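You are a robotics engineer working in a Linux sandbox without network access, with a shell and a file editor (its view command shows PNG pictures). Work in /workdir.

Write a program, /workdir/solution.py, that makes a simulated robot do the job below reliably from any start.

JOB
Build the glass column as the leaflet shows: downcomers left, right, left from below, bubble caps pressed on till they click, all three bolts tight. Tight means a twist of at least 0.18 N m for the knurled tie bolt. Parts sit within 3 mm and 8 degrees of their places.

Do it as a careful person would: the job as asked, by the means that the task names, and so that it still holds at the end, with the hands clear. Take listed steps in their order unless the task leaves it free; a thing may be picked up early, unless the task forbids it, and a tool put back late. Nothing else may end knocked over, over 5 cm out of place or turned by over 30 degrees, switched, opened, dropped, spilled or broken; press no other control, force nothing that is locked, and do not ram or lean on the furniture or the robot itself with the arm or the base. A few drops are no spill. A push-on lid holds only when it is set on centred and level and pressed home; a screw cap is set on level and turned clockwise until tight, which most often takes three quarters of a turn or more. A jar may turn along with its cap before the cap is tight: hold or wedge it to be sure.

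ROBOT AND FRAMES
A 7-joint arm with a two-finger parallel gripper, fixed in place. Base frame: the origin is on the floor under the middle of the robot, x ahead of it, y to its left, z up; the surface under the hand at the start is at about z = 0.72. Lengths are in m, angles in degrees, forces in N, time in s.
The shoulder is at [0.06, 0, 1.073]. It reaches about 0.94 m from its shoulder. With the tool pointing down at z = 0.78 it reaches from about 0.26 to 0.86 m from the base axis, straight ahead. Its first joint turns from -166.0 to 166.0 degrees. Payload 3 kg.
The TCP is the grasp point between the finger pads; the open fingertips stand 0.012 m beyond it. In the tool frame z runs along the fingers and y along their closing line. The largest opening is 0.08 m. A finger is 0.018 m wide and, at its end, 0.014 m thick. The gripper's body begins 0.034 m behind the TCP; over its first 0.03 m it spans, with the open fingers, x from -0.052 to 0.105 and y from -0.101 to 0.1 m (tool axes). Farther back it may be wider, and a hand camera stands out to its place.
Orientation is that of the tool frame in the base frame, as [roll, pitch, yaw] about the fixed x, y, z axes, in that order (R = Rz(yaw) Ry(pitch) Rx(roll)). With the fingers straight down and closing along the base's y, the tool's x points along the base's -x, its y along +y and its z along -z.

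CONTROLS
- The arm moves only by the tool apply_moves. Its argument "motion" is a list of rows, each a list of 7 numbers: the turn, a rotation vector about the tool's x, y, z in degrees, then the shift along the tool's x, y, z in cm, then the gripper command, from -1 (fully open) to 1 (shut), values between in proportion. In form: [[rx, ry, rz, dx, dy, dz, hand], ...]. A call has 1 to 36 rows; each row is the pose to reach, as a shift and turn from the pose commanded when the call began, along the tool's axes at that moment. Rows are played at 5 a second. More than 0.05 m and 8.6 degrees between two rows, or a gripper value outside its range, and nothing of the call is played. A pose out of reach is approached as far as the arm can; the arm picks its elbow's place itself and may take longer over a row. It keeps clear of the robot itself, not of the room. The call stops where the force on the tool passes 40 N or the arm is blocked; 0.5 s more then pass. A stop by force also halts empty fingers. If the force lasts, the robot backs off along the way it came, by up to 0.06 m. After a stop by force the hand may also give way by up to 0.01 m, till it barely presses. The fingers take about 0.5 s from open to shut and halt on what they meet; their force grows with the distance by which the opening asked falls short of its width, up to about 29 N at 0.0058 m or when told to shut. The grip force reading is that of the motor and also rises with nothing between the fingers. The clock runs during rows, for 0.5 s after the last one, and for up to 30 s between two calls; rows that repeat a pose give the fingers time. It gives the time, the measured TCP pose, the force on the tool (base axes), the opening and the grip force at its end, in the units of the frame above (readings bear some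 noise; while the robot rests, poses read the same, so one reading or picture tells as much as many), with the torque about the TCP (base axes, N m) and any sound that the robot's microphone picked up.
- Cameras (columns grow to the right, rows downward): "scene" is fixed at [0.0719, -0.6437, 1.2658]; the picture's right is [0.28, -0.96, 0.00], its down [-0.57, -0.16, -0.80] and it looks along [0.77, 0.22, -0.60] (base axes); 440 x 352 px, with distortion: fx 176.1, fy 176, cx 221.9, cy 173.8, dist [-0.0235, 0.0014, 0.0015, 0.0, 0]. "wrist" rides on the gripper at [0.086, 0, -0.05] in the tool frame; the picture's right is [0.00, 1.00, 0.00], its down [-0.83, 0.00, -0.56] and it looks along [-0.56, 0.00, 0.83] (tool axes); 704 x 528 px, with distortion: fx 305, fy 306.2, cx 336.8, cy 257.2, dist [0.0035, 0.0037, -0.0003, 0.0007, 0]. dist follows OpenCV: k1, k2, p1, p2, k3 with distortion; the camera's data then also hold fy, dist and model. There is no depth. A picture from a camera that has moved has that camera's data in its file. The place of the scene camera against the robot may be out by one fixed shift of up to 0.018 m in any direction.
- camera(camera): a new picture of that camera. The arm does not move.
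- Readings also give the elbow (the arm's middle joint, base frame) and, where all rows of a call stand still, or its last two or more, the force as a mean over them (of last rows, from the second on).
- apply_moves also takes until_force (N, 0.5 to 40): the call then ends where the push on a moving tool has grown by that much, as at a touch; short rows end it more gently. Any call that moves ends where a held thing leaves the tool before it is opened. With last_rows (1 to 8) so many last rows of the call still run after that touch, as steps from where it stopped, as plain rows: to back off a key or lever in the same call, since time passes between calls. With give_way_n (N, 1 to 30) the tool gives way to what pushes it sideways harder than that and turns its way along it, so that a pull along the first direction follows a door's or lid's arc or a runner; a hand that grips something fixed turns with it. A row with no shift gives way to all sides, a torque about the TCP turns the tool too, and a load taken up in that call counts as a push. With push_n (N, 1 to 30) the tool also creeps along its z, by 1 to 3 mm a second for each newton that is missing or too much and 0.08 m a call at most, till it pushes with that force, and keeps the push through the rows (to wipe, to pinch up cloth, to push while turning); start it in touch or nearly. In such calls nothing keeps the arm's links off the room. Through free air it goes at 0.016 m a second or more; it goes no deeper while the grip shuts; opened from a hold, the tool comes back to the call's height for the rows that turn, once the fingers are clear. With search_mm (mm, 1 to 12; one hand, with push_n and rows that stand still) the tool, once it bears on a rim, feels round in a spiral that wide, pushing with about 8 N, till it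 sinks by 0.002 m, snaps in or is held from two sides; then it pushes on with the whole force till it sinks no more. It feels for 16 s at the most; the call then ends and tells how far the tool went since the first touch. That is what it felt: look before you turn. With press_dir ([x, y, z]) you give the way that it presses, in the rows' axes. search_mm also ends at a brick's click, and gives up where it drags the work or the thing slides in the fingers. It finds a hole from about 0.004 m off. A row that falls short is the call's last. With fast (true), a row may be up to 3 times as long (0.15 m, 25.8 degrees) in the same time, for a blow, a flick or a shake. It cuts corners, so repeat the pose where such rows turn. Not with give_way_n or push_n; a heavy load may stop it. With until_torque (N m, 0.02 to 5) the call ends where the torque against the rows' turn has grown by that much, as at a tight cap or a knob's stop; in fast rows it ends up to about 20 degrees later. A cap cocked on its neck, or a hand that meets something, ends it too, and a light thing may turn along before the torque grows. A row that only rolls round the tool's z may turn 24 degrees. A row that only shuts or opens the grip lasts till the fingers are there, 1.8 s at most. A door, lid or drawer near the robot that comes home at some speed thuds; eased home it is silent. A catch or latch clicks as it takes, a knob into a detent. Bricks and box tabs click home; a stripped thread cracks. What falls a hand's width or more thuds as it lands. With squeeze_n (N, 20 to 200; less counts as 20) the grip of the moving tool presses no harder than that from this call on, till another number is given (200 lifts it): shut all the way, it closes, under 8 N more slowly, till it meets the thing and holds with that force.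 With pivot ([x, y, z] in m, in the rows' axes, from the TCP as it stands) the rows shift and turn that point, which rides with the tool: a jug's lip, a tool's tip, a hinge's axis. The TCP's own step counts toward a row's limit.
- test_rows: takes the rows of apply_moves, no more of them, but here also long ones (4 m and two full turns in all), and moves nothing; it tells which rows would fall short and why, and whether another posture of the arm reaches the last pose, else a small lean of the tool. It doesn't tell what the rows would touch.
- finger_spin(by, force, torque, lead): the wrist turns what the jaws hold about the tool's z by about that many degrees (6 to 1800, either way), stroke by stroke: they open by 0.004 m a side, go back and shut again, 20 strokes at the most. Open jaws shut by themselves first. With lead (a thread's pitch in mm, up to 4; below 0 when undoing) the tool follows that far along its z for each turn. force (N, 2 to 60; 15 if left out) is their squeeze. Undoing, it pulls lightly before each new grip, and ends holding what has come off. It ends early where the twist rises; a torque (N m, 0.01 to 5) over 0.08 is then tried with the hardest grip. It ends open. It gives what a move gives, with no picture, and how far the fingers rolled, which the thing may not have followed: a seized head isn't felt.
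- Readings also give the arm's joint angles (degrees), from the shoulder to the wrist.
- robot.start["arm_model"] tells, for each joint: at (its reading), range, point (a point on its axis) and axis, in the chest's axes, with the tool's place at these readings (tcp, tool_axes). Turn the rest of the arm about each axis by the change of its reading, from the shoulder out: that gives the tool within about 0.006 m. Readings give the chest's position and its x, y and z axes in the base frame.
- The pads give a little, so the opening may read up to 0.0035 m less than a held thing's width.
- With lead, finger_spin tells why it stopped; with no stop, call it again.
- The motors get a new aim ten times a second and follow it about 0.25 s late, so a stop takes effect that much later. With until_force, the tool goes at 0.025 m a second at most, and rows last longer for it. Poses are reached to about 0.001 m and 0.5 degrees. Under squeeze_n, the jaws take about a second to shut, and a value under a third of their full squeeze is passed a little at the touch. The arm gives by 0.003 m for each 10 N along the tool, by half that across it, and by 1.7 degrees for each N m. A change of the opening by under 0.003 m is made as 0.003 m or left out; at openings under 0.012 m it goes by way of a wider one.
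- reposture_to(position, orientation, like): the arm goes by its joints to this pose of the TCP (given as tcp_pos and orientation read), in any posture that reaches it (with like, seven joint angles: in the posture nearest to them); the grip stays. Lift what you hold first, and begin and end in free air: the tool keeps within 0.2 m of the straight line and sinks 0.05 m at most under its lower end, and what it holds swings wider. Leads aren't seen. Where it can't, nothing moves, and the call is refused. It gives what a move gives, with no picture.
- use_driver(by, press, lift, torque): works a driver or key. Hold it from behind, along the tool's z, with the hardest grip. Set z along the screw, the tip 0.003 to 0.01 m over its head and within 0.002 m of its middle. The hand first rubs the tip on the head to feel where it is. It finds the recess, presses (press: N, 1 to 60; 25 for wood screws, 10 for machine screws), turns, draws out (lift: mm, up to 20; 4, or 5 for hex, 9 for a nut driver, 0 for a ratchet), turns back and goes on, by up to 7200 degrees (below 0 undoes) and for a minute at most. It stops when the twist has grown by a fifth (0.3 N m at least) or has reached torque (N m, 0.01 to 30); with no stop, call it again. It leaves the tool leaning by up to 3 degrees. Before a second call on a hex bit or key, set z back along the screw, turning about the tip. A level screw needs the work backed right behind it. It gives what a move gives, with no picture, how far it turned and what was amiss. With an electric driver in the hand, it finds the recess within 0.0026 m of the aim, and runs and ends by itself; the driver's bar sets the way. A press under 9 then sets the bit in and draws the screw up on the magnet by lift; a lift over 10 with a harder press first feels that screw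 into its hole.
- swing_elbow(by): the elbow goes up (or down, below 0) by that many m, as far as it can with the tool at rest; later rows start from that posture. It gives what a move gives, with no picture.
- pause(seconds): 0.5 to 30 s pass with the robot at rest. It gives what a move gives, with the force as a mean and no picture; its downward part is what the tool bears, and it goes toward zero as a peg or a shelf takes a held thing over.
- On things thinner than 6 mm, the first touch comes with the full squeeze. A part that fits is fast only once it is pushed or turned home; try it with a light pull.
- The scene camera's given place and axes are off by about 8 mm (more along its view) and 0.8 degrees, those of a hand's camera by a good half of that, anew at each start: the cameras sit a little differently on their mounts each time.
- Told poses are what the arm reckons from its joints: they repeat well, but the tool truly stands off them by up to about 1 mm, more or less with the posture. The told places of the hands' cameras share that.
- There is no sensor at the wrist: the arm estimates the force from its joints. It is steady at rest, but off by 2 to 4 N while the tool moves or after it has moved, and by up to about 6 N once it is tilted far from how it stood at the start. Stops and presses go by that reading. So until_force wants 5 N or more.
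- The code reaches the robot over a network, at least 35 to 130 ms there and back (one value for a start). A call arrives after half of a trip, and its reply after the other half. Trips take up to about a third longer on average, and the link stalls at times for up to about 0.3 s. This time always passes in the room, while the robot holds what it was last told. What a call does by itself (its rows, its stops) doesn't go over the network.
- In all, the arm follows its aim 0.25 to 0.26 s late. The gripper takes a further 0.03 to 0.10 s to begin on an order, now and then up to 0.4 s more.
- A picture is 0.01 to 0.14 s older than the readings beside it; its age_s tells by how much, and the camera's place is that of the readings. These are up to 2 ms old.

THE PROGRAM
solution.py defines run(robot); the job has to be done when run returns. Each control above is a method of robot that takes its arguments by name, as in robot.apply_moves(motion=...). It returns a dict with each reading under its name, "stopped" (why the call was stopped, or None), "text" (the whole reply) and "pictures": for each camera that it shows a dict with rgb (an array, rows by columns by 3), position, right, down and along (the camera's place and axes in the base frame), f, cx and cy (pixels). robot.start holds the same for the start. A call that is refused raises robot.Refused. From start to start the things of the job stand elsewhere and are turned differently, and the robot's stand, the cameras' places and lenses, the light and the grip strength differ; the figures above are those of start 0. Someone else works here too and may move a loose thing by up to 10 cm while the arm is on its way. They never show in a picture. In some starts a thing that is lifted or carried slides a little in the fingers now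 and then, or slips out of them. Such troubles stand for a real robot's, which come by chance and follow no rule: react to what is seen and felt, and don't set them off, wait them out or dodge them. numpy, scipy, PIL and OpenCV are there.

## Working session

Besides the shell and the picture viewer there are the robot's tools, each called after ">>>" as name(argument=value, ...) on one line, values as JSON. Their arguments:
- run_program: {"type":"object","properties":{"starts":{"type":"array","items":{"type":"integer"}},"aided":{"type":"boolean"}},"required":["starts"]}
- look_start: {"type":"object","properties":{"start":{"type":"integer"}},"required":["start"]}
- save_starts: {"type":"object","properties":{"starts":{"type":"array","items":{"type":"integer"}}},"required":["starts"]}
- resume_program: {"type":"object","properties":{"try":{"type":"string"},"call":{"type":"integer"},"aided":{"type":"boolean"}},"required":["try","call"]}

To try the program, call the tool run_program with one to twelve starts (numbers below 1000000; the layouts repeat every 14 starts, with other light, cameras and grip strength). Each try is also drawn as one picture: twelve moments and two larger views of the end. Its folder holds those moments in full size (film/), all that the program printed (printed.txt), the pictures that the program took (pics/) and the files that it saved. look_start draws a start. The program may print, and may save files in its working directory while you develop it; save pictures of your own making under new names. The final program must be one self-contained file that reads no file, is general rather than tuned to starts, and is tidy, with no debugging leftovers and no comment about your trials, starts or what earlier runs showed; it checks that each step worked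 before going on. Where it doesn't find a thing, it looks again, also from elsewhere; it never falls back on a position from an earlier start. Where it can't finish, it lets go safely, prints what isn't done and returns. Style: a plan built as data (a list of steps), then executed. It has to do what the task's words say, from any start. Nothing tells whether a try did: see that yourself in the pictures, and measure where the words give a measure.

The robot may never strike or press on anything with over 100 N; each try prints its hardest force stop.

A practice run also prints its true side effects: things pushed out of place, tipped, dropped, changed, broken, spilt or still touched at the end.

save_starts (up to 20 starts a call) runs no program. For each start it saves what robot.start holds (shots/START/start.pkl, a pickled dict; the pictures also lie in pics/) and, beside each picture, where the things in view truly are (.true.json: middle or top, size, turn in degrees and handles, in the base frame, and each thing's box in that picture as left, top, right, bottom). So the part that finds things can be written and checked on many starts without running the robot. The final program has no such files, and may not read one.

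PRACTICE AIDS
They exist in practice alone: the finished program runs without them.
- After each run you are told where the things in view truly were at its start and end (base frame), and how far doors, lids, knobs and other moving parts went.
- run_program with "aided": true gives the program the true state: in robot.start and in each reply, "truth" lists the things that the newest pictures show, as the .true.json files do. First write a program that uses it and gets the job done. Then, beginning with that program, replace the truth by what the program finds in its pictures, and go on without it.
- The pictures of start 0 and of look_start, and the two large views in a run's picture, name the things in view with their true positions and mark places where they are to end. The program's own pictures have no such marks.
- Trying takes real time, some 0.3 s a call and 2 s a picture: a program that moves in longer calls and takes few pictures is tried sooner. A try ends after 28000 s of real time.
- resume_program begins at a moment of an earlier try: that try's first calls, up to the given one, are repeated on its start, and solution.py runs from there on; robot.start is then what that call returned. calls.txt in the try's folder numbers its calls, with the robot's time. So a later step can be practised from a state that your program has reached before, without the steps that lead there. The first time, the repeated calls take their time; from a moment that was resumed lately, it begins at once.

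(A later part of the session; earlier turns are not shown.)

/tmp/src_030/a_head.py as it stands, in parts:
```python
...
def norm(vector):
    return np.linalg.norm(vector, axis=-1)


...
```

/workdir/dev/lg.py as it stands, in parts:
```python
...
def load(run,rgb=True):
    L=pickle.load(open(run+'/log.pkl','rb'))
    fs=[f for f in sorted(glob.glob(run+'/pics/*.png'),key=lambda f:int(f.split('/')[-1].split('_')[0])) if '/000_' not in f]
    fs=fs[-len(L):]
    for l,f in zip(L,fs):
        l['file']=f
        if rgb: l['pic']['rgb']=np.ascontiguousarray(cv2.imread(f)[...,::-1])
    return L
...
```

```bash
cd /workdir; cat src/a_head.py src/b_kit.py src/f_plan.py
```

```text
"""Builds the bubble plate column with a fixed arm, a two-finger hand and its wrist camera."""
from collections import Counter
from dataclasses import dataclass, field, replace
from functools import cached_property
from itertools import chain, product, takewhile

import cv2
import numpy as np
from scipy.spatial import cKDTree
from scipy.spatial.transform import Rotation

UP = np.array([0.0, 0.0, 1.0])
MM = 0.001


class Trouble(Exception):
    """A step did not work."""


def rot(vector):
    return Rotation.from_rotvec(vector, degrees=True).as_matrix()


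def rotvec(matrix):
    return Rotation.from_matrix(matrix).as_rotvec(degrees=True)


def yawed(angle):
    return rot(UP * angle)


def toward(angle):
    return np.array([np.cos(np.radians(angle)), np.sin(np.radians(angle)), 0.0])


def bearing(vector):
    return float(np.degrees(np.arctan2(vector[1], vector[0])))


def wrap(angle, period=360.0):
    return (angle + period / 2) % period - period / 2


def norm(vector):
    return np.linalg.norm(vector, axis=-1)


def unit(vector):
    return vector / np.maximum(norm(vector), 1e-12)[..., None]


def level(point, z=0.0):
    return np.array([point[0], point[1], z])


def angle_between(a, b):
    return float(np.degrees(np.arccos(np.clip(unit(a) @ unit(b), -1, 1))))


def turn_onto(a, b):
    """The smallest rotation that takes one direction to another."""
    return rot(unit(np.cross(a, b)) * angle_between(a, b))


def circle(radius, count):
    angles = np.linspace(0, 2 * np.pi, count, endpoint=False)
    return radius * np.stack([np.cos(angles), np.sin(angles), 0 * angles], -1)


class Placed:
    """Anything with an origin (at) and axes."""

    def point(self, x=0.0, y=0.0, z=0.0):
        return self.at + self.axes @ [x, y, z]

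    def local(self, points):
        return (points - self.at) @ self.axes

    def spun(self, angle):
        return replace(self, axes=self.axes @ yawed(angle))

    def shifted(self, shift):
        return replace(self, at=self.at + shift)

    def raised(self, height):
        return self.shifted(UP * height)

    def turned(self, turn, pivot):
        return replace(self, at=pivot + turn @ (self.at - pivot), axes=turn @ self.axes)

    def seen_from(self, frame):
        return replace(self, at=frame.local(self.at), axes=frame.axes.T @ self.axes)

    def carried_by(self, frame):
        return replace(self, at=frame.point(*self.at), axes=frame.axes @ self.axes)


@dataclass(eq=False)
class Pose(Placed):
    """The TCP and the tool's axes."""
    at: np.ndarray
    axes: np.ndarray


# ---------------------------------------------------------------- the kit

ANY, DARK, LIGHT, WARM, COOL = range(5)  # how the inside of an edge differs from its outside


@dataclass(eq=False)
class Shape:
    """A piece of the kit in mm, z up from its lowest point as it stands."""
    name: str
    drums: list                                 # solid: (inner radius, outer radius, from z, to z)
    rings: list = field(default_factory=list)   # round edges: (radius, z, cue[, x, y])
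    sides: list = field(default_factory=list)   # flanks of cylinders: (radius, from z, to z, cue)
    lines: list = field(default_factory=list)   # straight edges, anticlockwise: (from, to, cue)
    face: tuple = ()                            # what catches the eye: (inner radius, outer radius, z, cue)
    grip: tuple = ()                            # where it is held: (width, z, the most that the hand may lean)
    period: float = 0.0                         # the turn after which it looks the same; 0 if round
    upright: float = 1.5                        # the tilt below which pictures can't tell it from upright
    tilts: tuple = (18,)                        # how it may lie, flat on the ground first, or lean
    clear: bool = False                         # its own body hides none of its edges
    evident: float = 0.45                       # the share of its edges that it has to show from afar

    @property
    def height(self):
        return max(drum[3] for drum in self.drums) * MM

    @property
    def radius(self):
        return max(drum[1] for drum in self.drums) * MM

    @cached_property
    def extent(self):
        """How far it reaches from its axis."""
        return norm(self.skin[:, :2]).max()

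    @cached_property
    def skin(self):
        """Points (m) on its outside."""
        rims = [circle(outer, int(8 + 2 * outer)) + UP * z for _, outer, low, high in self.drums
                for z in np.linspace(low, high, 2 + int((high - low) / 12))]
        return np.vstack(rims + [np.linspace(start, end, 30) for start, end, _ in self.lines]) * MM


@dataclass(eq=False)
class Thing(Placed):
    """A shape somewhere, and the share of its edges that the pictures bore out."""
    shape: Shape
    at: np.ndarray
    axes: np.ndarray = field(default_factory=lambda: np.eye(3))
    score: float = 0.0

    @property
    def skin(self):
        return self.at + self.shape.skin @ self.axes.T

    @property
    def top(self):
        return self.point(z=self.shape.height)

    @property
    def middle(self):
        return self.point(z=self.shape.height / 2)

    @property
    def tilt(self):
        return angle_between(self.axes[:, 2], UP)

    @property
    def fallen(self):
        return self.tilt > 40

    @property
    def yaw(self):
        return bearing(self.axes[:, 0])

    @property
    def handle(self):
        return self.point(z=self.shape.grip[1] * MM)

    @property
    def flipped(self):
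        return self.turned(rot(180 * self.axes[:, 0]), self.middle)

    def pointed(self, axis):
        """The thing swung about its handle until it points along an axis."""
        return self.turned(turn_onto(self.axes[:, 2], axis), self.handle)

    def settled(self, doubt):
        """The thing upright, if its tilt is less than doubt, or flat on its side if it nearly is; otherwise None."""
        if self.tilt < doubt:
            return self.pointed(UP)
        return self.pointed(level(self.axes[:, 2])) if abs(self.tilt - 90) < 5 + doubt else None


TABLE = 0.72
BOARD = np.array([(-0.12, -0.42, -0.012), (0.18, 0.42, 0.0)])  # corners, from the middle of the foot
STEEL = [(-70, -85, 16), (80, -85, 16), (80, 85, 16), (-70, 85, 16)]
LOBES = circle(52, 3)
DOWNCOMER_OFFSET = 18

FOOT = Shape(
    "foot", drums=[(0, 35, 16, 20), (24.7, 26.6, 20, 25)], face=(0, 35, 20, WARM), period=360,
    rings=[(35, 20, WARM), (35, 16, WARM)],
    lines=[(STEEL[k - 1], STEEL[k], ANY) for k in range(4)])
GLASS = Shape(
    "glass", drums=[(27, 30, 0, 34)], face=(26, 31, 34, LIGHT), grip=(60, 19, 45), clear=True,
    rings=[(29.7, 33.8, LIGHT), (27.1, 33.8, DARK), (29.8, 1.1, LIGHT), (26.9, 1.1, DARK)])
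PLATE = Shape(
    "plate", face=(0, 30, 8, WARM), grip=(12, 19.5, 15), period=360, evident=0.3,
    drums=[(24.9, 26.6, 0, 11), (24.7, 25.5, 11, 13), (24, 29.8, 5, 8), (0, 25, 5, 6), (0, 6, 6, 20.5), (0, 4.3, 20.5, 22)],
    rings=[(29.9, 8, WARM), (29.8, 5, WARM), (26.6, 8, COOL), (25, 8, WARM), (24.7, 13, WARM), (4.3, 22, DARK),
           (5.3, 8, ANY, DOWNCOMER_OFFSET, 0), (4.1, 6, COOL, DOWNCOMER_OFFSET, 0)])
DOWNCOMER = Shape(
    "downcomer", drums=[(0, 4, 0, 16), (0, 6, 16, 32)], face=(0, 6, 28, WARM), grip=(12, 28, 45),
    upright=3, tilts=(90, 18), evident=0.65,
    rings=[(6, 32, ANY), (2.8, 32, DARK), (3.6, 0.4, WARM)], sides=[(6, 17, 31, WARM), (4, 2, 15, WARM)])
CAP = Shape(
    "cap", drums=[(6.1, 9.8, 0, 15), (0, 9, 15, 16.6), (0, 5, 16.6, 18)], face=(0, 10, 16, WARM), grip=(20, 12, 45),
    upright=12, tilts=(90, 18, 150), evident=0.42,
    rings=[(9.2, 16.6, WARM), (9.7, 0, WARM), (6.1, 0.6, DARK)], sides=[(9.9, 1, 15, WARM)])
FLANGE = Shape(
    "flange", drums=[(24.9, 26.6, 0, 5), (0, 37, 5, 10), (10.5, 13.5, 10, 34.5), (11.2, 12.3, 34.5, 36)],
    face=(0, 45, 10, WARM), grip=(27, 24, 30), period=120, evident=0.52,
    rings=[(11.1, 36, ANY)] + [(4.5, 10, ANY, x, y) for x, y, _ in LOBES], sides=[(13.4, 11, 34, ANY)],
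    lines=[tuple(lobe + 12 * toward(120 * k - 60) + UP * 10 for lobe in LOBES[[k - 1, k]]) + (ANY,) for k in range(3)])
BOLT = Shape(
    "bolt", drums=[(0, 3, 0, 166), (0, 12.7, 166, 178)], face=(0, 13, 176, DARK), grip=(26, 173, 45),
    upright=0.7, tilts=(),
    rings=[(12.8, 177.7, DARK), (12.7, 166.5, DARK)], sides=[(12.9, 167, 177, DARK), (2.7, 4, 160, ANY)])
THERMOMETER = Shape(
    "thermometer", drums=[(0, 10, 0, 19), (0, 13, 19, 25), (0, 20.8, 25, 38)],
    face=(0, 17, 38, LIGHT), grip=(42, 30.5, 45), period=360, tilts=(65, 18, 90),
    rings=[(19, 38, LIGHT), (20.8, 37.5, ANY), (20.8, 25.3, ANY)], sides=[(20.9, 26, 37, ANY), (10, 2, 18, LIGHT)],
    lines=[((3, -0.7, 38), (13, -0.7, 38), DARK), ((13, 0.7, 38), (3, 0.7, 38), DARK)])

HOLDERS = {  # for each part: the drum of its holders, and their places on the board (m from the middle of the foot)
    PLATE: ((0, 16, 0, 12), [(-0.05, 0.17), (0.04, 0.17), (0.13, 0.17)]),
    FLANGE: ((0, 16, 0, 12), [(-0.005, -0.345)]),
    DOWNCOMER: ((4.5, 9, 0, 18), [(-0.045, -0.15), (-0.045, -0.205), (-0.045, -0.26)]),
    CAP: ((0, 5, 0, 6), [(0.015, -0.15), (0.015, -0.205), (0.015, -0.26)]),
    BOLT: ((3.5, 9, 0, 45), [(0.13, -0.16), (0.13, -0.245), (0.13, -0.33)]),
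    THERMOMETER: ((10.5, 15, 0, 22), [(0.13, 0.0)])}


class Board:
    """The board that the kit comes on, placed by the foot as it first stands."""

    def __init__(self, foot):
        self.frame = foot
        self.holders_of = {part: [Thing(Shape("holder", [drum]), foot.point(x, y)) for x, y in places]
                           for part, (drum, places) in HOLDERS.items()}
        self.holders = sum(self.holders_of.values(), [])
        self.leaflet = np.array([foot.point(0.2 + 0.18 * up, y, 0.27 * up - 0.012)
                                 for up in np.linspace(0, 1, 16) for y in np.linspace(0.08, 0.49, 20)])

    def ground(self, points):
        """The height of the board or the table under each point."""
        local = self.frame.local(points)[..., :2]
        return self.frame.at[2] + BOARD[0, 2] * ((local < BOARD[0, :2]) | (local > BOARD[1, :2])).any(-1)

    def lift(self, thing):
        """How far a thing is above the ground."""
        return float((thing.skin[:, 2] - self.ground(thing.skin)).min())

    def grid(self, step, beyond):
        x, y = np.meshgrid(*(np.arange(low - beyond, high + beyond, step) for low, high in BOARD.T[:2]))
        return self.frame.at + np.stack([x, y, 0 * x], -1) @ self.frame.axes.T


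# ---------------------------------------------------------------- room for the hand

PAD = 0.007  # from the TCP to where the pads bear on a part
HAND = [[(-0.025, -0.104, -0.105), (0.025, 0.104, -0.031)],   # boxes in the tool frame: body,
        [(-0.035, -0.06, -0.105), (0.035, 0.06, -0.031)],
        [(-0.055, -0.02, -0.083), (-0.03, 0.02, -0.042)],     # bracket,
        [(0.03, -0.019, -0.088), (0.111, 0.019, -0.043)],     # camera,
        [(-0.033, -0.093, -0.153), (0.033, 0.0, -0.105)],     # plug
        [(-0.048, -0.025, -0.28), (0.048, 0.025, -0.105)],    # and wrist
        [(-0.04, -0.046, -0.28), (0.04, 0.046, -0.105)]]
GIRTH = 0.06  # the radius of the forearm and of the housing to the left of the wrist
HEADROOM = 0.045  # over the board, where the small parts stand


def grip_width(thing, pose):
    """How wide a thing is between the fingers: across its handle, or from end to end."""
    return thing.shape.height if abs(thing.axes[:, 2] @ pose.axes[:, 1]) > 0.7 else thing.shape.grip[0] * MM


def open_for(thing, pose):
    return min(grip_width(thing, pose) + 0.01, WIDE)


class Room:
    """The things that the hand has to keep clear of, each as if it reached down to the table."""

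    def __init__(self, arm, board, things):
        self.arm, self.board = arm, board
        points = np.vstack([board.leaflet] + [thing.skin for thing in board.holders + things])
        points = points[np.argsort(-points[:, 2])]
        self.tops = points[np.unique(np.rint(points[:, :2] / 0.002), axis=0, return_index=True)[1]]
        points = np.vstack([self.tops - UP * drop for drop in np.arange(0, 0.3, 0.02)])
        self.points = points[points[:, 2] > board.frame.at[2]]

    def gaps(self, pose, opening, held=None, below=0.02):
        """The distances of the near points and of the ground from the hand, what it holds and the forearm."""
        boxes = np.array(finger_boxes(opening) + HAND)
        lowest = pose.at + corners(boxes).reshape(-1, 3) @ pose.axes.T
        local = pose.local(self.points)
        local = local[(norm(local[:, :2]) < 0.14) & (self.points[:, 2] > lowest[:, 2].min() - below)]
        gaps = [norm(np.maximum(np.maximum(boxes[:, :1] - local, local - boxes[:, 1:]), 0)).min(0)]
        wrist, axle = self.arm.wrist(pose)
        housing = np.linspace(wrist, wrist + 0.09 * axle, 4)
        forearm = np.vstack([housing + self.arm.forearm(pose) * up for up in (0, 0.06, 0.12)] + [pose.point(z=-0.207) + 0.03 * axle])
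        tall = self.tops[self.tops[:, 2] > forearm[:, 2].min() - 0.1]
        gaps += [lowest[:, 2] - self.board.ground(lowest), norm(tall - forearm[:, None]).min(0) - GIRTH]
        if held:
            local, shape = held.carried_by(pose).local(self.points), held.shape
            gaps.append(np.maximum(norm(local[:, :2]) - shape.extent, abs(local[:, 2] - shape.height / 2) - shape.height / 2))
        return np.concatenate(gaps)

    def clear(self, poses, opening, held=None, margin=0.01):
        return all(self.gaps(pose, opening, held).min() > margin for pose in poses)

    def route(self, start, end, opening, held=None):
        """Waypoints straight up, across at the lowest safe height, and straight down."""
        near = norm((end.at - start.at)[:2]) < 0.01
        over, hanging = [start, end], start.at[2] - held.carried_by(start).skin[:, 2].min() if held else 0.012
        lowest = 0 if near else self.board.frame.at[2] + HEADROOM + hanging
        for height in max(start.at[2], end.at[2], lowest) + np.arange(0, 0.4, 0.015):
            over = [self.arm.lifted(pose, height) for pose in over]
            if self.clear(self.arm.between(*over, 0.012, 6), opening, held, 0.004 if near else 0.012):
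                return [*over, end]
        raise Trouble("there is no clear way for the hand")

    def grasp(self, thing, angle, lean, twist, deep):
        """The tool's pose to hold a thing by its handle, or with a twist by its two ends.

        Unless deep, the fingertips get no lower on it as they lean.
        """
        dip = 0.005 * (np.cos(np.radians(lean)) - 1) + 0.009 * abs(np.sin(np.radians(lean)))
        axes = thing.axes @ attitude(angle, lean) @ yawed(twist)
        spot = thing.middle if twist else thing.handle + thing.axes[:, 2] * (0 if deep else dip)
        pose = Pose(spot - PAD * axes[:, 2], axes)
        tips = pose.at + corners(finger_boxes(open_for(thing, pose))).reshape(-1, 3) @ axes.T
        ground = max(self.board.ground(thing.top), thing.skin[:, 2].min())
        return pose.raised(np.clip(ground + 0.0015 - tips[:, 2].min(), 0, 0.006))

    def cost(self, pose, opening):
        """How awkward a pose is; infinite where the hand can't be."""
        if not self.arm.reaches(pose) or pose.axes[2, 2] > -0.45:
            return np.inf
        gaps = self.gaps(pose, opening, below=0.001)
        if gaps.min() < 0.001:
            return np.inf
        strain = (60 * max(self.arm.stretch(pose) - 0.97, 0) + 20 * max(pose.axes[2, 2] + 0.7, 0)
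                  + 10 * abs(pose.axes[2, 1]) + abs(self.arm.roll(pose)) / 2000)
        return np.log1p(np.exp(2 - gaps / 0.003).sum()) + (0.002 / gaps.min()) ** 2 + strain

    def transfer(self, thing, goal):
        """The tool's best poses to take a thing and to put it at a goal, or None."""
        if thing.flipped.tilt < 40:
            return self.transfer(thing.flipped, goal.flipped) if goal.fallen else None
        shape, least, best = thing.shape, np.inf, None
        first = bearing(-UP @ thing.axes) if thing.tilt > 10 else 0
        period = 1 if thing.fallen or not shape.period else shape.period
        most = 90 if thing.fallen else shape.grip[2]
        styles = [(abs(abs(lean) - goal.tilt) / 8, lean, 0) for lean in range(-most, most + 1, 5)]
        if goal.fallen:
            goal = goal.spun(bearing(-UP @ goal.axes) - first)
            styles += [(1, 90, twist) for twist in (-90, 90) if thing.fallen and shape.tilts[0] == 90]
        for step, (penalty, lean, twist) in product((15, 5), sorted(styles)):
            if penalty > least or (step == 5 and (least < 7 or thing.fallen)):
                continue
            angles = np.arange(0, 360, step)
            takes, puts = ([self.grasp(place, first + angle, lean, twist, thing.fallen) for angle in angles] for place in (thing, goal))
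            costs = [np.array([self.cost(pose, open_for(thing, takes[0])) for pose in poses]) for poses in (takes, puts)]
            rolls = [np.array([self.arm.roll(pose) for pose in poses]) for poses in (takes, puts)]
            swing = abs(rolls[0] - self.arm.roll(self.arm.aim))[:, None] + 1.5 * abs(rolls[0][:, None] - rolls[1])
            total = np.where((angles[:, None] - angles) % period == 0, costs[0][:, None] + costs[1] + swing / 2000 + penalty, np.inf)
            take, put = np.unravel_index(total.argmin(), total.shape)
            if total[take, put] < least:
                least, best = total[take, put], (takes[take], puts[put])
        self.least = least  # dev
        return best

    def second_view(self, first, opening):
        """A pose near the first from which the camera sees the same place from another direction."""
        ahead, aside = -unit(level(first.axes[:, 0])), unit(level(first.axes[:, 1]))
        for shift in (0.07 * ahead, 0.06 * aside, -0.06 * aside, 0.035 * ahead, -0.05 * ahead):
            pose = first.shifted(shift + 0.02 * UP)
            if self.arm.reaches(pose) and self.clear(self.arm.between(first, pose, 0.012), opening, margin=0.004):
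                return pose
        return first.raised(0.1)

    def free_places(self, thing):
        """A thing as it would lie in the open within easy reach, pointing one way or another; the roomiest places first.

        One that is upside down is tipped only so far that it falls on its side.
        """
        tilt = max(thing.shape.tilts[0], thing.tilt - 62)
        grid = self.board.grid(0.03, 0).reshape(-1, 3)
        flat = np.ptp(self.board.ground(grid[:, None] + circle(0.035, 8)), axis=1) == 0
        grid = grid[flat & (norm((grid - self.arm.shoulder)[:, :2]) < 0.74)]
        for spot in grid[np.argsort(-cKDTree(self.tops[:, :2]).query(grid[:, :2])[0])][:3]:
            for angle in range(0, 360, 45):
                place = Thing(thing.shape, thing.at, yawed(angle) @ rot([0, tilt, 0]))
                place = place.shifted(spot - place.middle)
                yield place.raised(-self.board.lift(place))
```

```bash
cd /workdir; cat dev/hook.py dev/tr.py dev/ed.py dev/turn.py; ls runs | tail -30
```

```text
# ================= development aids
import pickle, base64, time
np.set_printoptions(suppress=True,precision=2,linewidth=250)
_K={'stopped','text','time_s','tcp_pos','orientation','wrist_force','moment','width','finger_force','joint angles','elbow','chest position','chest axes','pictures','truth',"joints allow a turn about the tool's z of",'mean force','arm_model','stops so far'}
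class Spy:
    def __init__(s,r):
        global SPY; SPY=s; s.r=r; s.Refused=r.Refused; s.log=[]; s.n=0; s.moves=[]; s.off=np.zeros(3); s.cps={}
        s.start=r.start if 'tcp_pos' in r.start else r.pause(seconds=.5); s.n+='tcp_pos' not in r.start
        s.o=s.start; s.truth=r.start.get('truth') or []; s.b=None
    def apply_moves(s,**k):
        s.n+=1; o=s.o=s.r.apply_moves(**k)
        s.moves.append((s.n,k,{a:b for a,b in o.items() if a not in('pictures','truth','text')}))
        x={a:b for a,b in o.items() if a not in _K and not a.startswith('stopped in')}
        if (o['stopped'] and 'asked' not in o['stopped']) or (x and x!={'heard':'snap'}): print('   ! call',s.n,o['stopped'],x,o['tcp_pos'],o['wrist_force'],o['width'])
        return o
    def camera(s,**k):
        s.n+=1; o=s.r.camera(**k); s.truth=o.get('truth') or []; h=s.b and s.b.held
        s.log.append(dict(name='%d'%s.n,n=s.n,pic={a:b for a,b in o['pictures']['wrist'].items() if a!='rgb'},truth=s.truth,o={a:b for a,b in s.o.items() if a not in('pictures','truth')},mount=s.b and s.b.arm.mount,lens=s.b.arm.lens,held=h and _pack(h),off=s.off))
        pickle.dump(s.log,open('log.pkl','wb')); return o
    def __getattr__(s,n):
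        def f(**k):
            s.n+=1; p=s.o; o=s.o=getattr(s.r,n)(**k); print('    .',s.n,'0s',n,p['joint angles'][2],o['joint angles'][2],(np.array(o['tcp_pos'])-p['tcp_pos'])*1000,wrap(np.array(o['orientation'])-p['orientation']),p['width'],o['width'],o['stopped']); return o
        return f
def _fmt(x):
    if isinstance(x,Thing):
        t='%s%s s%d t%.1f'%(x.shape.name[:4],(x.at*1000).round(1).tolist(),x.score*100,x.tilt)
        c=x.middle+(x.axes[:,0]*{'flange':.013,'foot':.005}.get(x.shape.name,0))-SPY.off
        T=[q for q in SPY.truth if x.shape.name in q['name']]
        if T:
            q=min(T,key=lambda q:norm(c-q['centre'])); t+=' err%s T%d'%(((c-q['centre'])*1000).round(1).tolist(),q['tilt'])
            if x.shape.period or x.shape is BOLT: t+=' y%.0f/%.0f'%(x.yaw,q['yaw'])
        return t.replace(', ',',')+';'
    if isinstance(x,Pose): return 'h%.0f l%.0f'%(wrap(bearing(x.axes[:,1])-90),np.degrees(np.arcsin(-x.axes[2,0])))
    return '%.2f'%x if isinstance(x,float) else str(x)
def trace(*a):
    if a[0]=='mount':
        SPY.off=min((a[2].at-level(p,.732) for p in [[.64,.11]]+[yawed(-45)@[.64,y,0] for y in(.16,.11,.01)]),key=norm); a+=(SPY.off*1000,)
    if SPY.log: SPY.log[-1]['name']+=' '+a[0]
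    print('    .',SPY.n,'%.0fs'%SPY.o['time_s'],*map(_fmt,a))
def _pack(t): return (t.shape.name,t.at,t.axes,t.score)
def _unpack(p): return Thing(globals()[p[0].upper()],*p[1:])
def checkpoint(b,plan):
    extra={k:v for k,v in vars(b).items() if k not in('arm','board','built','loose','held','taken_from')}
    SPY.cps[SPY.n]=dict(n=SPY.n,left=len(plan),next=plan and plan[0][0],mount=b.arm.mount,lens=b.arm.lens,off=SPY.off,opening=b.arm.opening,board=_pack(b.board.frame),built={k:_pack(t) for k,t in b.built.items()},loose=[_pack(t) for t in b.loose],extra=extra)
    pickle.dump(SPY.cps,open('cps.pkl','wb')); pickle.dump(SPY.moves,open('moves.pkl','wb')); pickle.dump(SPY.log,open('log.pkl','wb'))
def resumed(b,plan):
    SPY.b=b
    if RESUME:
        c=pickle.loads(base64.b64decode(RESUME)); SPY.n+=c['n']; SPY.off=c['off']
        b.arm.mount=c['mount']; b.arm.lens=c['lens']; b.arm.opening=c['opening']; b.board=Board(_unpack(c['board'])); b.built={k:_unpack(t) for k,t in c['built'].items()}; b.loose=[_unpack(t) for t in c['loose']]; vars(b).update(c['extra'])
        plan=plan[-c['left']:]
    return plan[:STEPS]
_run=run
def run(robot):
    import sys,traceback
    out=sys.stdout; sys.stdout=open('trace.txt','w',buffering=1)
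    try: _run(robot)
    except Exception: traceback.print_exc(file=sys.stdout)
    finally:
        sys.stdout.close(); sys.stdout=out; pickle.dump(SPY.moves,open('moves.pkl','wb'))
        L=open('trace.txt').read().splitlines()
        print(' |'.join([l[1:100] for l in L[:-1] if l.startswith('  ') and l.strip() and not l.startswith('    .') and not 'call' in l][-24:]+[L[-1][:40]]))
"""tr.py RUN [from to] [grep]: compact trace"""
import sys,re
a,b=(int(sys.argv[2]),int(sys.argv[3])) if len(sys.argv)>3 else (0,1e9); n=0
for l in open(f'/workdir/runs/{sys.argv[1]}/trace.txt'):
    m=re.match(r' +(?:\.|! call) (\d+)',l)
    if m: n=int(m[1])
    if not a<=n<=b or (len(sys.argv)>4 and not re.search(sys.argv[4],l)): continue
    l=re.sub(r'(\b(?!err)[a-z]{3,4})\[[^\]]*\]',r'\1',l); l=re.sub(r'^ +\. (\d+) \d+s',r'\1',l).replace(' t0.0','').replace(' T0','').replace('err','')
    print(re.sub(' +',' ',l.rstrip())[:230])
import glob
def sub(f,a,b):
    f=glob.glob(f'/workdir/src/{f}_*.py')[0] if len(f)==1 else f
    s=open(f).read(); assert s.count(a)==1,(f,s.count(a),a[:60]); open(f,'w').write(s.replace(a,b))
def span(f,a,z,b):
    """replace from a up to (not including) z"""
    f=glob.glob(f'/workdir/src/{f}_*.py')[0] if len(f)==1 else f
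    s=open(f).read(); assert s.count(a)==1,(f,s.count(a),a[:60]); i=s.index(a); j=s.index(z,i+1) if z else len(s); open(f,'w').write(s[:i]+b+s[j:])
"""true total turn of each bolt after each tightening round"""
import sys,glob,re
for f in sorted(glob.glob(f'/workdir/runs/{sys.argv[1]}*/trace.txt')):
    s=open(f).read(); y0=[int(x) for x in re.findall(r'placed bolt.*? y-?\d+/(-?\d+)',s)][-3:]
    R=[[int(x) for x in re.findall(r' y-?\d+/(-?\d+)',l)] for l in re.findall(r' round .*',s)]
    if R: print(f[-17:-10],' | '.join(' '.join('%d'%((y0[k]-r[k]-2000)%360) for r in R if len(r)>=3) for k in range(3)))
023_start70
023_start71
023_start73
023_start74
023_start76
023_start77
023_start79
023_start82
024_start71
025_start73
026_start77
027_start77
028_start84
028_start86
028_start87
028_start89
028_start92
028_start93
028_start94
028_start96
029_start96
030_start86
031_start102
031_start104
031_start105
031_start109
031_start110
031_start96
031_start97
031_start99
```

```bash
cd /workdir/dev; python tr.py 031_start110 0 9999 'placed|review|^  [a-z]|run down|^fit|^screw|^tighten' | cut -c1-170 | tail -75
```

```text
fit glass 1
54 placed glas s90 [-0.1,-0.3,0.1]; [-0.1 -0.32 0.09] 0.01
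fit plate 1
fit plate 1
96 review glas s91 [0.2,-0.5,0.2]; [-0.2 -0.92 0.09]
115 placed plat s72 [-1.3,-0.2,-1.8] y90/90; [-0.38 -0.23 -1.93] 0.11
fit downcomer 1
135 placed down s84 [0.3,0.9,-0.6]; [0.7 0.04 1.26] -0.00
fit cap 1
fit glass 2
 the glass does not go into its place
fit glass 2
220 review plat s79 [-0.2,0.1,-0.2] y82/88; [1.1 1.24 1.66]
239 placed glas s77 [0.1,0.1,-0.4]; [0.58 0.4 1.45] -0.00
fit plate 2
258 placed plat s80 [-0.6,-0.4,-0.1] y-89/-90; [-0.05 -0.92 0.34] 0.43
fit downcomer 2
276 placed down s91 [-0.6,0.9,-0.5]; [ 0.88 0.24 -0.48] -0.00
fit cap 2
fit glass 3
317 placed glas s74 [0.3,-0.2,0.1]; [ 0.28 -0.18 0.14] 0.01
fit plate 3
335 placed plat s73 [-0.3,0.5,-0.4] y89/89; [ 0.71 -0.48 -0.46] -0.72
fit downcomer 3
353 placed down s88 [0.2,0.4,-0.5]; [ 1.34 -0.08 -0.15] -0.00
fit cap 3
fit glass 4
395 placed glas s77 [-0.1,0.1,-0.4]; [ 0.6 -0.71 -0.01] 0.00
fit flange
fit flange
437 review glas s85 [0.3,-0.4,0.1]; [ 0.6 -0.76 0.49]
455 placed flan s88 [0.1,0.4,-0.7] y-1/-91; [ 1.18 -0.52 -0.32] -0.71
fit bolt 1
475 placed bolt s82 t1.4 [0.2,0.6,0.2] T2 y-0/-124; [ 0.01 0.13 -0.79] -0.07
fit bolt 2
fit bolt 2
518 review flan s87 [-0.1,0.1,-0.4] y-0/-90; [-0.27 -0.3 0.3 ]
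540 placed bolt s80 t1.3 [-0.3,0.8,0.0] T1 y0/0; [ 0.04 -0.21 -0.93] 0.11
fit bolt 3
fit bolt 3
582 review flan s74 [0.1,-0.0,-0.8] y0/-90; [ 0.01 -0.53 -0.08]
603 placed bolt s70 t1.2 [-0.1,0.9,-0.1] T1 y0/-90; [-0.08 -0.23 -1.13] 0.18
screw bolt 1 in
659 run down bolt s78 t2.0 [-0.7,-0.4,0.8] T2 y-0/-50; [ 0.38 -1.98 6.41]
 bolt 1 has not gone down as far as it was turned
screw bolt 1 in
715 run down bolt s76 t1.9 [-0.4,0.7,0.6] T2 y0/177; [ 0.92 -1.5 6.12]
 bolt 1 has not gone down as far as it was turned
screw bolt 1 in
762 run down bolt s74 t2.0 [-0.6,0.0,0.5] T2 y-0/123; [ 0.63 -1.41 6.08]
 bolt 1 has not gone down as far as it was turned
screw bolt 1 in
813 run down bolt s82 t1.8 [-0.9,0.6,0.8] T2 y-0/85; [-0.12 -1.68 6.31]
 bolt 1 has not gone down as far as it was turned
screw bolt 1 in
865 run down bolt s51 t1.8 [-1.1,0.8,-5.2] T1 y-0/-18; [-0.44 -1.5 0.36]
screw bolt 2 in
923 run down bolt s80 t0.9 [-2.2,-0.2,-1.4] y0/134; [-1.64 3.92 -0.67]
screw bolt 3 in
990 run down bolt s77 [-0.3,0.5,-4.1] y0/-38; [-1.91 2.27 -3.15]
tighten the bolts
1299 review flan s62 [0.0,-0.0,-0.5] y-0/-91; [1.88 0.6 0.24]
fit the thermometer
1326 review flan s55 [-0.3,0.3,-0.4] y-0/-91; [-4.16 0.96 0.25]
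fit the thermometer
1370 review flan s64 [-0.1,0.0,-0.1] y-0/-91; [ 0.18 -0.29 0.58]
1388 placed ther s88 [-0.2,0.1,-0.1] y123/-87; [ 0.1 -0.27 -0.38] 0.68
```

```bash
cd /workdir/dev; python tr.py 031_start110 0 9999 'stroke' | cut -c1-120 | tail -60; echo; python tr.py 031_start109 0 9999 'stroke|run down|placed (bolt|flan)|review' | cut -c1-140 | tail -62
```

```text
945 stroke bolt 3 907.70 False [-14.6 7.7 1.8]
950 stroke bolt 3 1038.50 True [-1.1 2. -0.1]
955 stroke bolt 3 1300.57 False [-9.9 9.1 1.4]
960 stroke bolt 3 1348.85 True [-1. 1. 1.1]
965 stroke bolt 3 1611.28 False [-11.3 5.4 2.7]
971 stroke bolt 3 1873.95 False [-9.7 9. 3.4]
977 stroke bolt 3 2025.88 True [-0.6 0.5 0. ]
981 stroke bolt 3 2047.16 True [ 0.4 0.6 -0.1]
985 stroke bolt 3 2079.83 False [-8.2 4.5 1.3]
994 stroke bolt 1 2124.92 False [-8.6 3.8 2.8]
999 stroke bolt 2 2125.32 True [0.1 0.3 2.6]
1005 stroke bolt 3 2124.82 False [-11.4 4.4 3.2]
1011 stroke bolt 1 2170.09 False [-8.5 3.1 1.2]
1016 stroke bolt 2 2143.27 True [-1.8 0.6 1.8]
1022 stroke bolt 3 2138.77 True [-1.2 0.4 1.7]
1029 stroke bolt 1 2215.05 False [-13. 2.9 1.1]
1034 stroke bolt 2 2161.29 True [-0.9 0.4 1.4]
1040 stroke bolt 3 2150.04 True [-2. 1.8 2.1]
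1047 stroke bolt 1 2259.93 False [-5.4 2.7 1.7]
1052 stroke bolt 2 2173.73 True [-3.3 0.3 2.1]
1058 stroke bolt 3 2155.08 True [-2.8 3.1 1.4]
1065 stroke bolt 1 2284.42 True [-0.7 -0.2 0.8]
1071 stroke bolt 2 2206.98 True [-2.3 0.4 1.4]
1077 stroke bolt 3 2199.95 False [-5.4 5.7 1.9]
1083 stroke bolt 1 2329.27 False [-6.5 1.6 2.4]
1088 stroke bolt 2 2214.09 True [-1.4 3. 1.3]
1094 stroke bolt 3 2200.20 True [-1.9 1. 0.3]
1101 stroke bolt 1 2374.82 False [-6.2 1.1 1.5]
1106 stroke bolt 2 2216.22 True [-1.3 0.3 2.1]
1112 stroke bolt 3 2200.01 True [-1. -1.5 1.3]
1119 stroke bolt 1 2419.86 False [-8.1 2.5 3.1]
1124 stroke bolt 2 2219.61 True [2.2 3.5 1.9]
1130 stroke bolt 3 2244.46 False [-6.3 5.1 1.1]
1136 stroke bolt 1 2465.10 False [-9. 2.6 2.7]
1141 stroke bolt 2 2243.10 True [-0.9 1.7 0.4]
1147 stroke bolt 3 2247.94 True [-2.7 1.3 1.3]
1154 stroke bolt 1 2510.12 False [-8.7 1.7 2.2]
1159 stroke bolt 2 2244.68 True [-1. 1.9 2.1]
1165 stroke bolt 3 2292.39 False [-5.1 7.1 2.9]
1171 stroke bolt 1 2554.86 False [-8.2 2.6 2.9]
1176 stroke bolt 2 2245.75 True [-1.4 0.7 1.2]
1182 stroke bolt 3 2293.15 True [-0.7 0.5 1.3]
1189 stroke bolt 1 2599.95 False [-8.3 3.5 2.6]
1194 stroke bolt 2 2252.60 True [-2.4 -0.7 0.5]
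1200 stroke bolt 3 2293.58 True [-1.5 1.6 1.6]
1207 stroke bolt 1 2645.17 False [-7.1 1.8 2.3]
1212 stroke bolt 2 2254.89 True [-0.8 1. 0.4]
1218 stroke bolt 3 2293.97 True [-0.8 -0.1 2.9]
1225 stroke bolt 1 2651.68 True [-1.1 0.5 0.3]
1231 stroke bolt 2 2258.65 True [-2.3 0.7 0.9]
1237 stroke bolt 3 2294.10 True [-1. 0.6 0.9]
1244 stroke bolt 1 2696.89 False [-8.9 3.7 2. ]
1249 stroke bolt 2 2259.42 True [-1.5 0.3 1.1]
1255 stroke bolt 3 2294.85 True [-0.5 1. 1.5]
1262 stroke bolt 1 2720.22 True [-1.5 1. 2.1]
1268 stroke bolt 2 2260.91 True [-2.4 2.2 0.6]
1274 stroke bolt 3 2295.25 True [-3.8 1.2 1.6]
1281 stroke bolt 1 2748.99 True [-2.1 0.8 1.9]
1287 stroke bolt 2 2261.21 True [-2.5 0.6 2.5]
1293 stroke bolt 3 2339.83 False [-5. 4.2 0.6]

319 placed flan s89 [0.9,0.5,-0.0] y0/-90; [-0.15 0.47 -0.02] 0.25
341 placed bolt s81 [0.1,0.4,0.5] y-0/-101; [ 0.13 0.38 -0.49] -0.01
363 placed bolt s81 [-0.0,-0.0,0.3] y-0/-30; [ 0.02 -0.04 -0.68] -0.01
405 review flan s76 [0.0,0.3,-0.2] y0/-90; [ 0.15 -0.28 -0.16]
427 placed bolt s73 [-0.4,0.1,0.2] y-0/-60; [-0.41 0.16 -0.81] -0.00
432 stroke bolt 1 261.99 False [ 0.1 -0.4 -1.3]
438 stroke bolt 1 523.96 False [-1.3 -0.4 0.6]
444 stroke bolt 1 785.84 False [-1. -2.6 -0.4]
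450 stroke bolt 1 1047.92 False [ 0.2 -1.2 1.2]
456 stroke bolt 1 1309.98 False [-2.1 -2.8 2.3]
462 stroke bolt 1 1572.04 False [-1.5 -2.6 1.3]
468 stroke bolt 1 1834.14 False [-1.5 -0.9 -1.1]
474 stroke bolt 1 2080.17 False [-0.3 -0.7 -0.2]
479 run down bolt s56 [-0.1,1.1,-2.0] y-0/-21; [-0.25 0.68 -1.78]
485 stroke bolt 2 262.00 False [-1.8 0.6 -0.1]
491 stroke bolt 2 524.03 False [-2.2 -2.1 0.6]
497 stroke bolt 2 785.92 False [-2.3 -2.2 -0.5]
503 stroke bolt 2 1048.02 False [-1.9 -0.8 1.2]
509 stroke bolt 2 1310.18 False [-0.9 -0.8 1.4]
515 stroke bolt 2 1572.25 False [-1.1 -0.5 -0.7]
521 stroke bolt 2 1834.28 False [-0.9 0.1 0.6]
527 stroke bolt 2 2080.05 False [-1.4 -0.8 1.7]
532 run down bolt s80 [0.4,0.4,-3.4] y-0/50; [ 0.39 0.46 -2.94]
538 stroke bolt 3 261.96 False [-1.5 -2.8 -0.8]
544 stroke bolt 3 523.99 False [-0.9 -4.3 0.3]
550 stroke bolt 3 785.94 False [-1.9 -1.7 2.5]
556 stroke bolt 3 1048.01 False [-1.1 -0.9 -0.8]
562 stroke bolt 3 1310.29 False [-0.5 -0.7 2.8]
568 stroke bolt 3 1572.48 False [-1.5 -1. -0.5]
574 stroke bolt 3 1834.58 False [-1.9 -2.8 0.4]
580 stroke bolt 3 2080.32 False [-1.3 -2.8 -1.1]
585 run down bolt s70 [0.3,0.2,-0.3] y-0/21; [0.69 0.13 0.3 ]
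590 stroke bolt 1 2124.75 False [-1.9 -0.3 0.9]
595 stroke bolt 2 2124.64 False [-1.8 -2.1 1.6]
600 stroke bolt 3 2125.00 False [-2.6 -0.7 0.4]
606 stroke bolt 1 2169.42 False [-1.4 -0.2 0.2]
611 stroke bolt 2 2154.59 True [-1.5 -2.5 0.1]
617 stroke bolt 3 2147.93 True [-2.9 -1.1 0.9]
624 stroke bolt 1 2191.63 True [-3.7 -2.9 1.6]
630 stroke bolt 2 2179.11 True [-0.8 -1.1 0.1]
636 stroke bolt 3 2192.65 False [-0.7 -0.5 -1. ]
643 stroke bolt 1 2193.28 True [-1.9 0.3 0.3]
649 stroke bolt 2 2184.42 True [-3.5 -1.8 0.2]
655 stroke bolt 3 2203.27 True [-0.4 -2.6 1.5]
663 stroke bolt 1 2238.14 False [ 1. -1.9 -1. ]
669 stroke bolt 2 2206.04 True [-1.5 -3. 0.8]
675 stroke bolt 3 2212.28 True [-2.6 -2.3 0.7]
682 stroke bolt 1 2238.65 True [-4.5 -1.6 1.2]
688 stroke bolt 2 2251.18 False [-2.4 -2.1 0.5]
693 stroke bolt 3 2222.12 True [-0.1 -1.9 0.8]
700 stroke bolt 1 2240.76 True [-0.3 -2.4 1.4]
706 stroke bolt 2 2271.92 True [-3.6 -1.3 -0.6]
712 stroke bolt 3 2231.32 True [-2.4 -1.2 0.8]
719 review flan s63 [0.4,0.6,-0.2] y-0/-90; [-0.44 0.12 -0.19]
764 review flan s65 [0.5,0.5,-0.4] y-0/-90; [-0.39 0.07 -0.34]
812 review flan s57 [0.3,0.6,-0.3] y-0/-90; [-0.57 0.13 -0.25]
```

```bash
cd /workdir/dev; cat > tq.py <<'E'
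"""tq.py PREFIX: moment about z after each tightening stroke (and after the push on), from that before it"""
import sys,glob,pickle,numpy as np
for d in sorted(glob.glob(f'/workdir/runs/{sys.argv[1]}*')):
    M=pickle.load(open(d+'/moves.pkl','rb')); R=[]
    for i,(n,k,o) in enumerate(M):
        if 'until_torque' in k and not k['fast'] and abs(k['motion'][-1][2]-45)<3:
            b=M[i-1][2]['moment'][2]; s='%d'%round(100*(o['moment'][2]-b))
            if o['stopped']: s='T%d'%round(100*(M[i+1][2]['moment'][2]-b))
            R.append(s)
    print(d[-12:],' | '.join(' '.join(R[j::3]) for j in range(3)))
E
python tq.py 031; python tq.py 022; python turn.py 031; grep -h touched ../runs/0{22,31}*/trace.txt | sed 's/.*touched \[//; s/\].*//' | awk '{print $3}' | sort -n | tr '\n' ' '
```

```text
031_start102 -16 -11 T51 -25 T37 -5 -11 T25 T-21 | T1 T21 -26 T11 T6 T-11 T-3 T-2 T4 | 3 3 T35 T3 T-2 T-11 T16 T16 -17
031_start104 20 T19 T40 T-12 T-9 | 7 T28 T22 T49 T25 | 8 T9 T14 T31 T-11
031_start105 T11 T25 T33 T-3 T5 T-20 T16 | -1 3 T33 T-5 -22 T-5 T-8 | -9 -13 T2 T18 T11 T-8 T7
031_start109 -1 7 T19 T7 13 T-15 T16 | 0 T11 T-6 T29 T-15 -4 T0 | 9 T10 -10 T6 T17 T-10 T8
031_start110 16 -8 5 13 T44 9 9 -2 17 -2 5 -1 1 T30 5 T14 T21 | T-3 T-1 T25 T15 T6 T29 T34 T43 T-9 T25 T8 T36 T15 T21 T11 T6 T-4 | -9 T16 T30 T17 2 T-39 T39 -13 T5 -3 T5 T-1 T4 T17 T2 T19 -18
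/031_start96 8 T28 T36 T19 T17 | 0 T29 T22 T33 T31 | T2 T15 T24 T47 T15
/031_start97 T23 T40 T64 T22 T16 | T9 T18 T27 T2 T-12 | -1 T56 T28 T40 T12
/031_start99 2 2 T37 T21 T21 T21 T0 T23 | -10 -16 T-3 T13 T30 T34 T46 T45 | 10 7 13 -27 T31 T0 T33 T-21
/022_start40 -8 10 T-5 T18 T-4 T2 | 8 10 T-17 T-10 T25 | -14 T-5 T1 T-5 T5
/022_start41 6 6 T8 T-3 T15 | T31 -2 T-16 -6 T-6 | -4 T15 T13 T12 T23
/022_start43 7 T14 T12 T10 T8 T10 | -12 -1 -8 T15 T-6 T14 | -9 T16 T7 T-3 T-9 T1
/022_start48 3 T0 T0 T-14 | T23 T4 T-3 T-1 | -14 T11 T8 T9
/022_start49 -3 -4 T-6 T-15 T-6 | -3 T4 T1 T-14 T-1 | 2 T14 T-2 T-15 T3
/022_start51 8 8 T9 T13 T2 | -4 T-5 T-6 T-13 T2 | -16 17 T-2 T19 T-8
/022_start53 -11 10 T24 T-2 -22 T-5 | 25 T4 T4 T-7 T7 T4 | 12 T4 T3 T12 T0 T-9
/022_start56 -6 T4 T9 10 T-11 | -1 T14 T4 T1 T14 | 7 7 T11 T16 T12
/022_start57 -2 T10 T-9 T10 | -2 T-1 T-3 T0 | -11 T4 T7 T9
/022_start62 -3 T3 T1 T-6 | 1 T1 T-18 T7 | 9 T-7 T3 T-11
/022_start65 5 -2 T-15 T-8 T1 | T12 -4 T8 T-10 T-4 | -13 T12 T5 T5 T4
/022_start67 -1 20 T-4 T5 T17 | -11 T3 T3 T-10 T-15 | 6 T-5 T7 T1 T9
tart102 126 171 177 178 178 179 179 179 180 | 117 150 168 169 170 171 171 171 172 | 123 159 167 169 170 170 170 170 171
tart104 123 160 178 183 183 | 125 172 182 183 183 | 123 160 178 168 183
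tart105 125 167 184 184 185 185 185 | 126 165 173 175 176 176 176 | 98 137 145 147 148 232 232
tart109 125 162 173 173 174 174 174 | 125 169 170 171 171 172 172 | 124 158 168 169 169 170 170
tart110 93 138 183 228 272 317 3 47 92 138 182 227 272 299 344 27 76 | 94 130 168 200 233 237 258 260 262 263 263 264 264 264 265 265 265 | 151 185 215 216 216 216 216 217 217 217 218 218 218 218 219 219 219
start96 126 174 176 176 177 | 125 182 183 183 183 | 121 171 180 182 182
start97 113 150 167 179 179 | 132 165 180 183 183 | 124 148 157 174 178
start99 124 169 215 238 259 265 265 266 | 125 169 199 229 239 261 260 260 | 124 169 205 234 242 259 276 290
0.39 0.64 0.66 0.72 0.72 0.79 0.8 0.92 0.93 0.95 0.95 0.96 0.99 1. 1.03 1.05 1.07 1.1 1.13 1.14 1.14 1.16 1.17 1.18 1.22 1.26 1.27 1.3 1.31 1.32 1.35 1.42 1.42 1.45 1.45 1.51 1.52 1.53 1.54 1.62 1.64 1.68 1.7 1.76 1.77 1.78 1.82 1.87 1.87 1.92 1.94 1.97 1.98 1.98 2.11 2.18 2.25 2.27 2.53 4.2 
```

```bash
cd /workdir/dev; python - <<'E'
import pickle,numpy as np
L=pickle.load(open('/workdir/runs/031_start110/log.pkl','rb'))
foot=None
for l in L:
    T=l['truth']
    for q in T:
        if 'foot' in q['name']: foot=np.array(q['centre'])-[.005,0,0]
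    if ('placed' in l['name'] or 'review' in l['name']) and l['n']<620:
        S=sorted([q for q in T if any(k in q['name'] for k in('glass','plate','flange')) and np.linalg.norm((np.array(q['centre'])-foot)[:2])<.02],key=lambda q:q['centre'][2])
        print(l['name'][:11],' '.join('%s(%d,%d)'%(q['name'][0],*np.rint((np.array(q['centre'])-foot-[.013*('flange' in q['name']),0,0])[:2]*1e4)) for q in S))
E
```

```text
54 placed w s(0,0)
96 review w s(0,0)
115 placed  s(0,0) b(10,0)
135 placed  s(0,0) b(10,-10)
220 review  s(0,0) b(10,10)
239 placed  s(0,0) b(10,10) s(10,10)
258 placed  s(0,0) b(10,10) s(10,0) b(10,0)
276 placed  s(0,0) b(10,0) s(10,0) b(10,-10)
317 placed  s(0,0) b(10,0) s(10,0) b(10,-10) s(0,0)
335 placed  s(0,0) b(10,0) s(10,0) b(10,-10) s(10,-10) b(10,-10)
353 placed  s(0,0) b(10,0) s(10,0) b(10,-10) s(20,-10) b(20,-10)
395 placed  s(10,0) b(10,0) s(10,-10) b(20,-10) s(20,-10) b(20,-10) s(10,-10)
437 review  s(10,0) b(10,0) s(10,-10) b(20,-10) s(20,-10) b(20,-10) s(10,-10)
455 placed  s(10,0) b(10,0) s(10,-10) b(20,-10) s(20,-10) b(20,-10) s(20,-20) t(20,-20)
475 placed  s(10,0) b(10,0) s(10,-10) b(20,-10) s(20,-10) b(20,-10) s(20,-20) t(20,-20)
518 review  s(10,0) b(10,0) s(10,-10) b(20,-10) s(20,-10) b(20,-10) s(20,-20) t(20,-20)
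540 placed  s(10,0) b(10,0) s(10,-10) b(20,-10) s(20,-10) b(20,-10) s(20,-20) t(20,-20)
582 review  s(10,0) b(10,0) s(10,-10) b(20,-10) s(20,-10) b(20,-10) s(20,-20) t(20,-20)
603 placed  s(10,0) b(10,0) s(10,-10) b(20,-10) s(20,-10) b(20,-10) s(20,-20) t(30,-20)
```

```bash
cd /workdir/dev; python tr.py 031_start110 0 480 'placed (gl|pl|fl|bo)|lowered|^fit (gl|pl|fl|bo)|way|mount|examined (gl|pl|fl|bo)|pressed' | grep -v '^$' | cut -c1-130 | tail -72
```

```text
176 lowered [0.39 0.27 2.04] [ 1.3 -0.2 6.5]
181 lowered [0.81 0. 2.27] [0.2 0.3 1.2]
186 lowered [-0.24 -0.17 2.02] [-1.1 -0.7 4.5]
192 lowered [-0.12 0.04 0.1 ] [-0.8 -0.3 1.8]
fit glass 2
220 way 1.77 h60 l10 h75 l10
224 examined glas s91 [0.4,1.6,0.4];
224 way 1.67 h60 l10 h75 l10
233 lowered [0.33 0.35 1.71] [-1.7 -0.5 4.7]
239 placed glas s77 [0.1,0.1,-0.4]; [0.58 0.4 1.45] -0.00
fit plate 2
239 way 0.28 h90 l0 h-90 l-0
243 examined plat s72 [0.2,0.6,-1.1] y90/90;
243 way 0.28 h90 l-0 h-90 l-0
253 lowered [ 0.29 -0.36 -0.34] [-0.3 0.7 0.3]
258 placed plat s80 [-0.6,-0.4,-0.1] y-89/-90; [-0.05 -0.92 0.34] 0.43
258 way 2.05 h45 l-0 h91 l-0
262 way 1.98 h45 l0 h91 l-0
271 lowered [ 0.44 -0. -0.39] [0.9 0. 1.7]
276 way 5.08 h30 l-0 h91 l-0
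280 way 4.52 h30 l-0 h91 l-0
289 lowered [0.24 0.41 0.1 ] [ 0.6 -0.1 1. ]
294 pressed [0.74 0.08 2.01] [-2.9 -0.2 10. ] snap
295 pressed [0.84 0.08 2.01] [-4.1 -0.6 13.9] snap
296 pressed [0.84 0.08 1.91] [-2.1 -0.8 15.3] snap
fit glass 3
298 way 0.72 h165 l-0 h106 l-0
302 examined glas s94 [-0.2,1.4,0.1];
302 way 0.60 h165 l-0 h106 l-0
311 lowered [0.71 0.35 0.32] [-0.7 0.7 3.2]
317 placed glas s74 [0.3,-0.2,0.1]; [ 0.28 -0.18 0.14] 0.01
fit plate 3
317 way 0.42 h44 l-0 h90 l-0
321 examined plat s77 [0.3,1.1,0.6] y91/90;
321 way 0.07 h46 l-0 h45 l-0
330 lowered [ 0.02 -0.39 0.3 ] [1.1 1. 2.5]
335 placed plat s73 [-0.3,0.5,-0.4] y89/89; [ 0.71 -0.48 -0.46] -0.72
335 way 2.13 h-15 l-0 h89 l-0
339 way 2.12 h-15 l-0 h89 l-0
348 lowered [ 0.04 -0.05 -0.59] [0.4 0.5 3.2]
353 way 4.89 h15 l0 h89 l-0
357 way 4.66 h15 l-0 h89 l-0
366 lowered [0.91 0.18 0.27] [-1.7 2.2 2.2]
371 pressed [ 0.8 -0.01 2.43] [-3.3 1.1 12.4] snap
372 pressed [ 0.8 -0.01 2.33] [-3.2 1. 14.7] snap
373 pressed [0.8 0.09 2.33] [-2.7 -0.3 16.1] snap
fit glass 4
375 way 3.68 h30 l25 h59 l25
379 examined glas s87 [0.5,1.8,1.1];
379 way 3.64 h30 l25 h59 l25
389 lowered [ 0.27 -0.5 0.11] [-0.3 -0.9 3.1]
395 placed glas s77 [-0.1,0.1,-0.4]; [ 0.6 -0.71 -0.01] 0.00
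fit flange
395 way 0.06 h30 l-0 h30 l-0
399 examined flan s90 [-0.3,0.2,-0.2] y0/-90;
399 way 0.06 h30 l0 h30 l-0
fit flange
437 way 0.09 h30 l0 h30 l-0
441 examined flan s89 [0.1,0.5,-0.4] y0/-90;
441 way 0.06 h30 l0 h30 l-0
450 lowered [ 0.28 -0.56 -0.34] [ 0. 0.2 -0.2]
455 placed flan s88 [0.1,0.4,-0.7] y-1/-91; [ 1.18 -0.52 -0.32] -0.71
fit bolt 1
455 way 0.34 h15 l-0 h-30 l-1
459 examined bolt s85 [0.0,0.4,-0.1] y-0/-90;
459 way 0.34 h15 l0 h-30 l-1
470 lowered [ 0.12 -0.02 -0.78] [-0.3 0. 0. ]
475 placed bolt s82 t1.4 [0.2,0.6,0.2] T2 y-0/-124; [ 0.01 0.13 -0.79] -0.07
fit bolt 2
475 way 0.31 h-45 l0 h-30 l-1
479 examined bolt s86 [-0.4,0.4,0.5] y-0/-90;
479 way 0.31 h-45 l0 h-30 l-1
```

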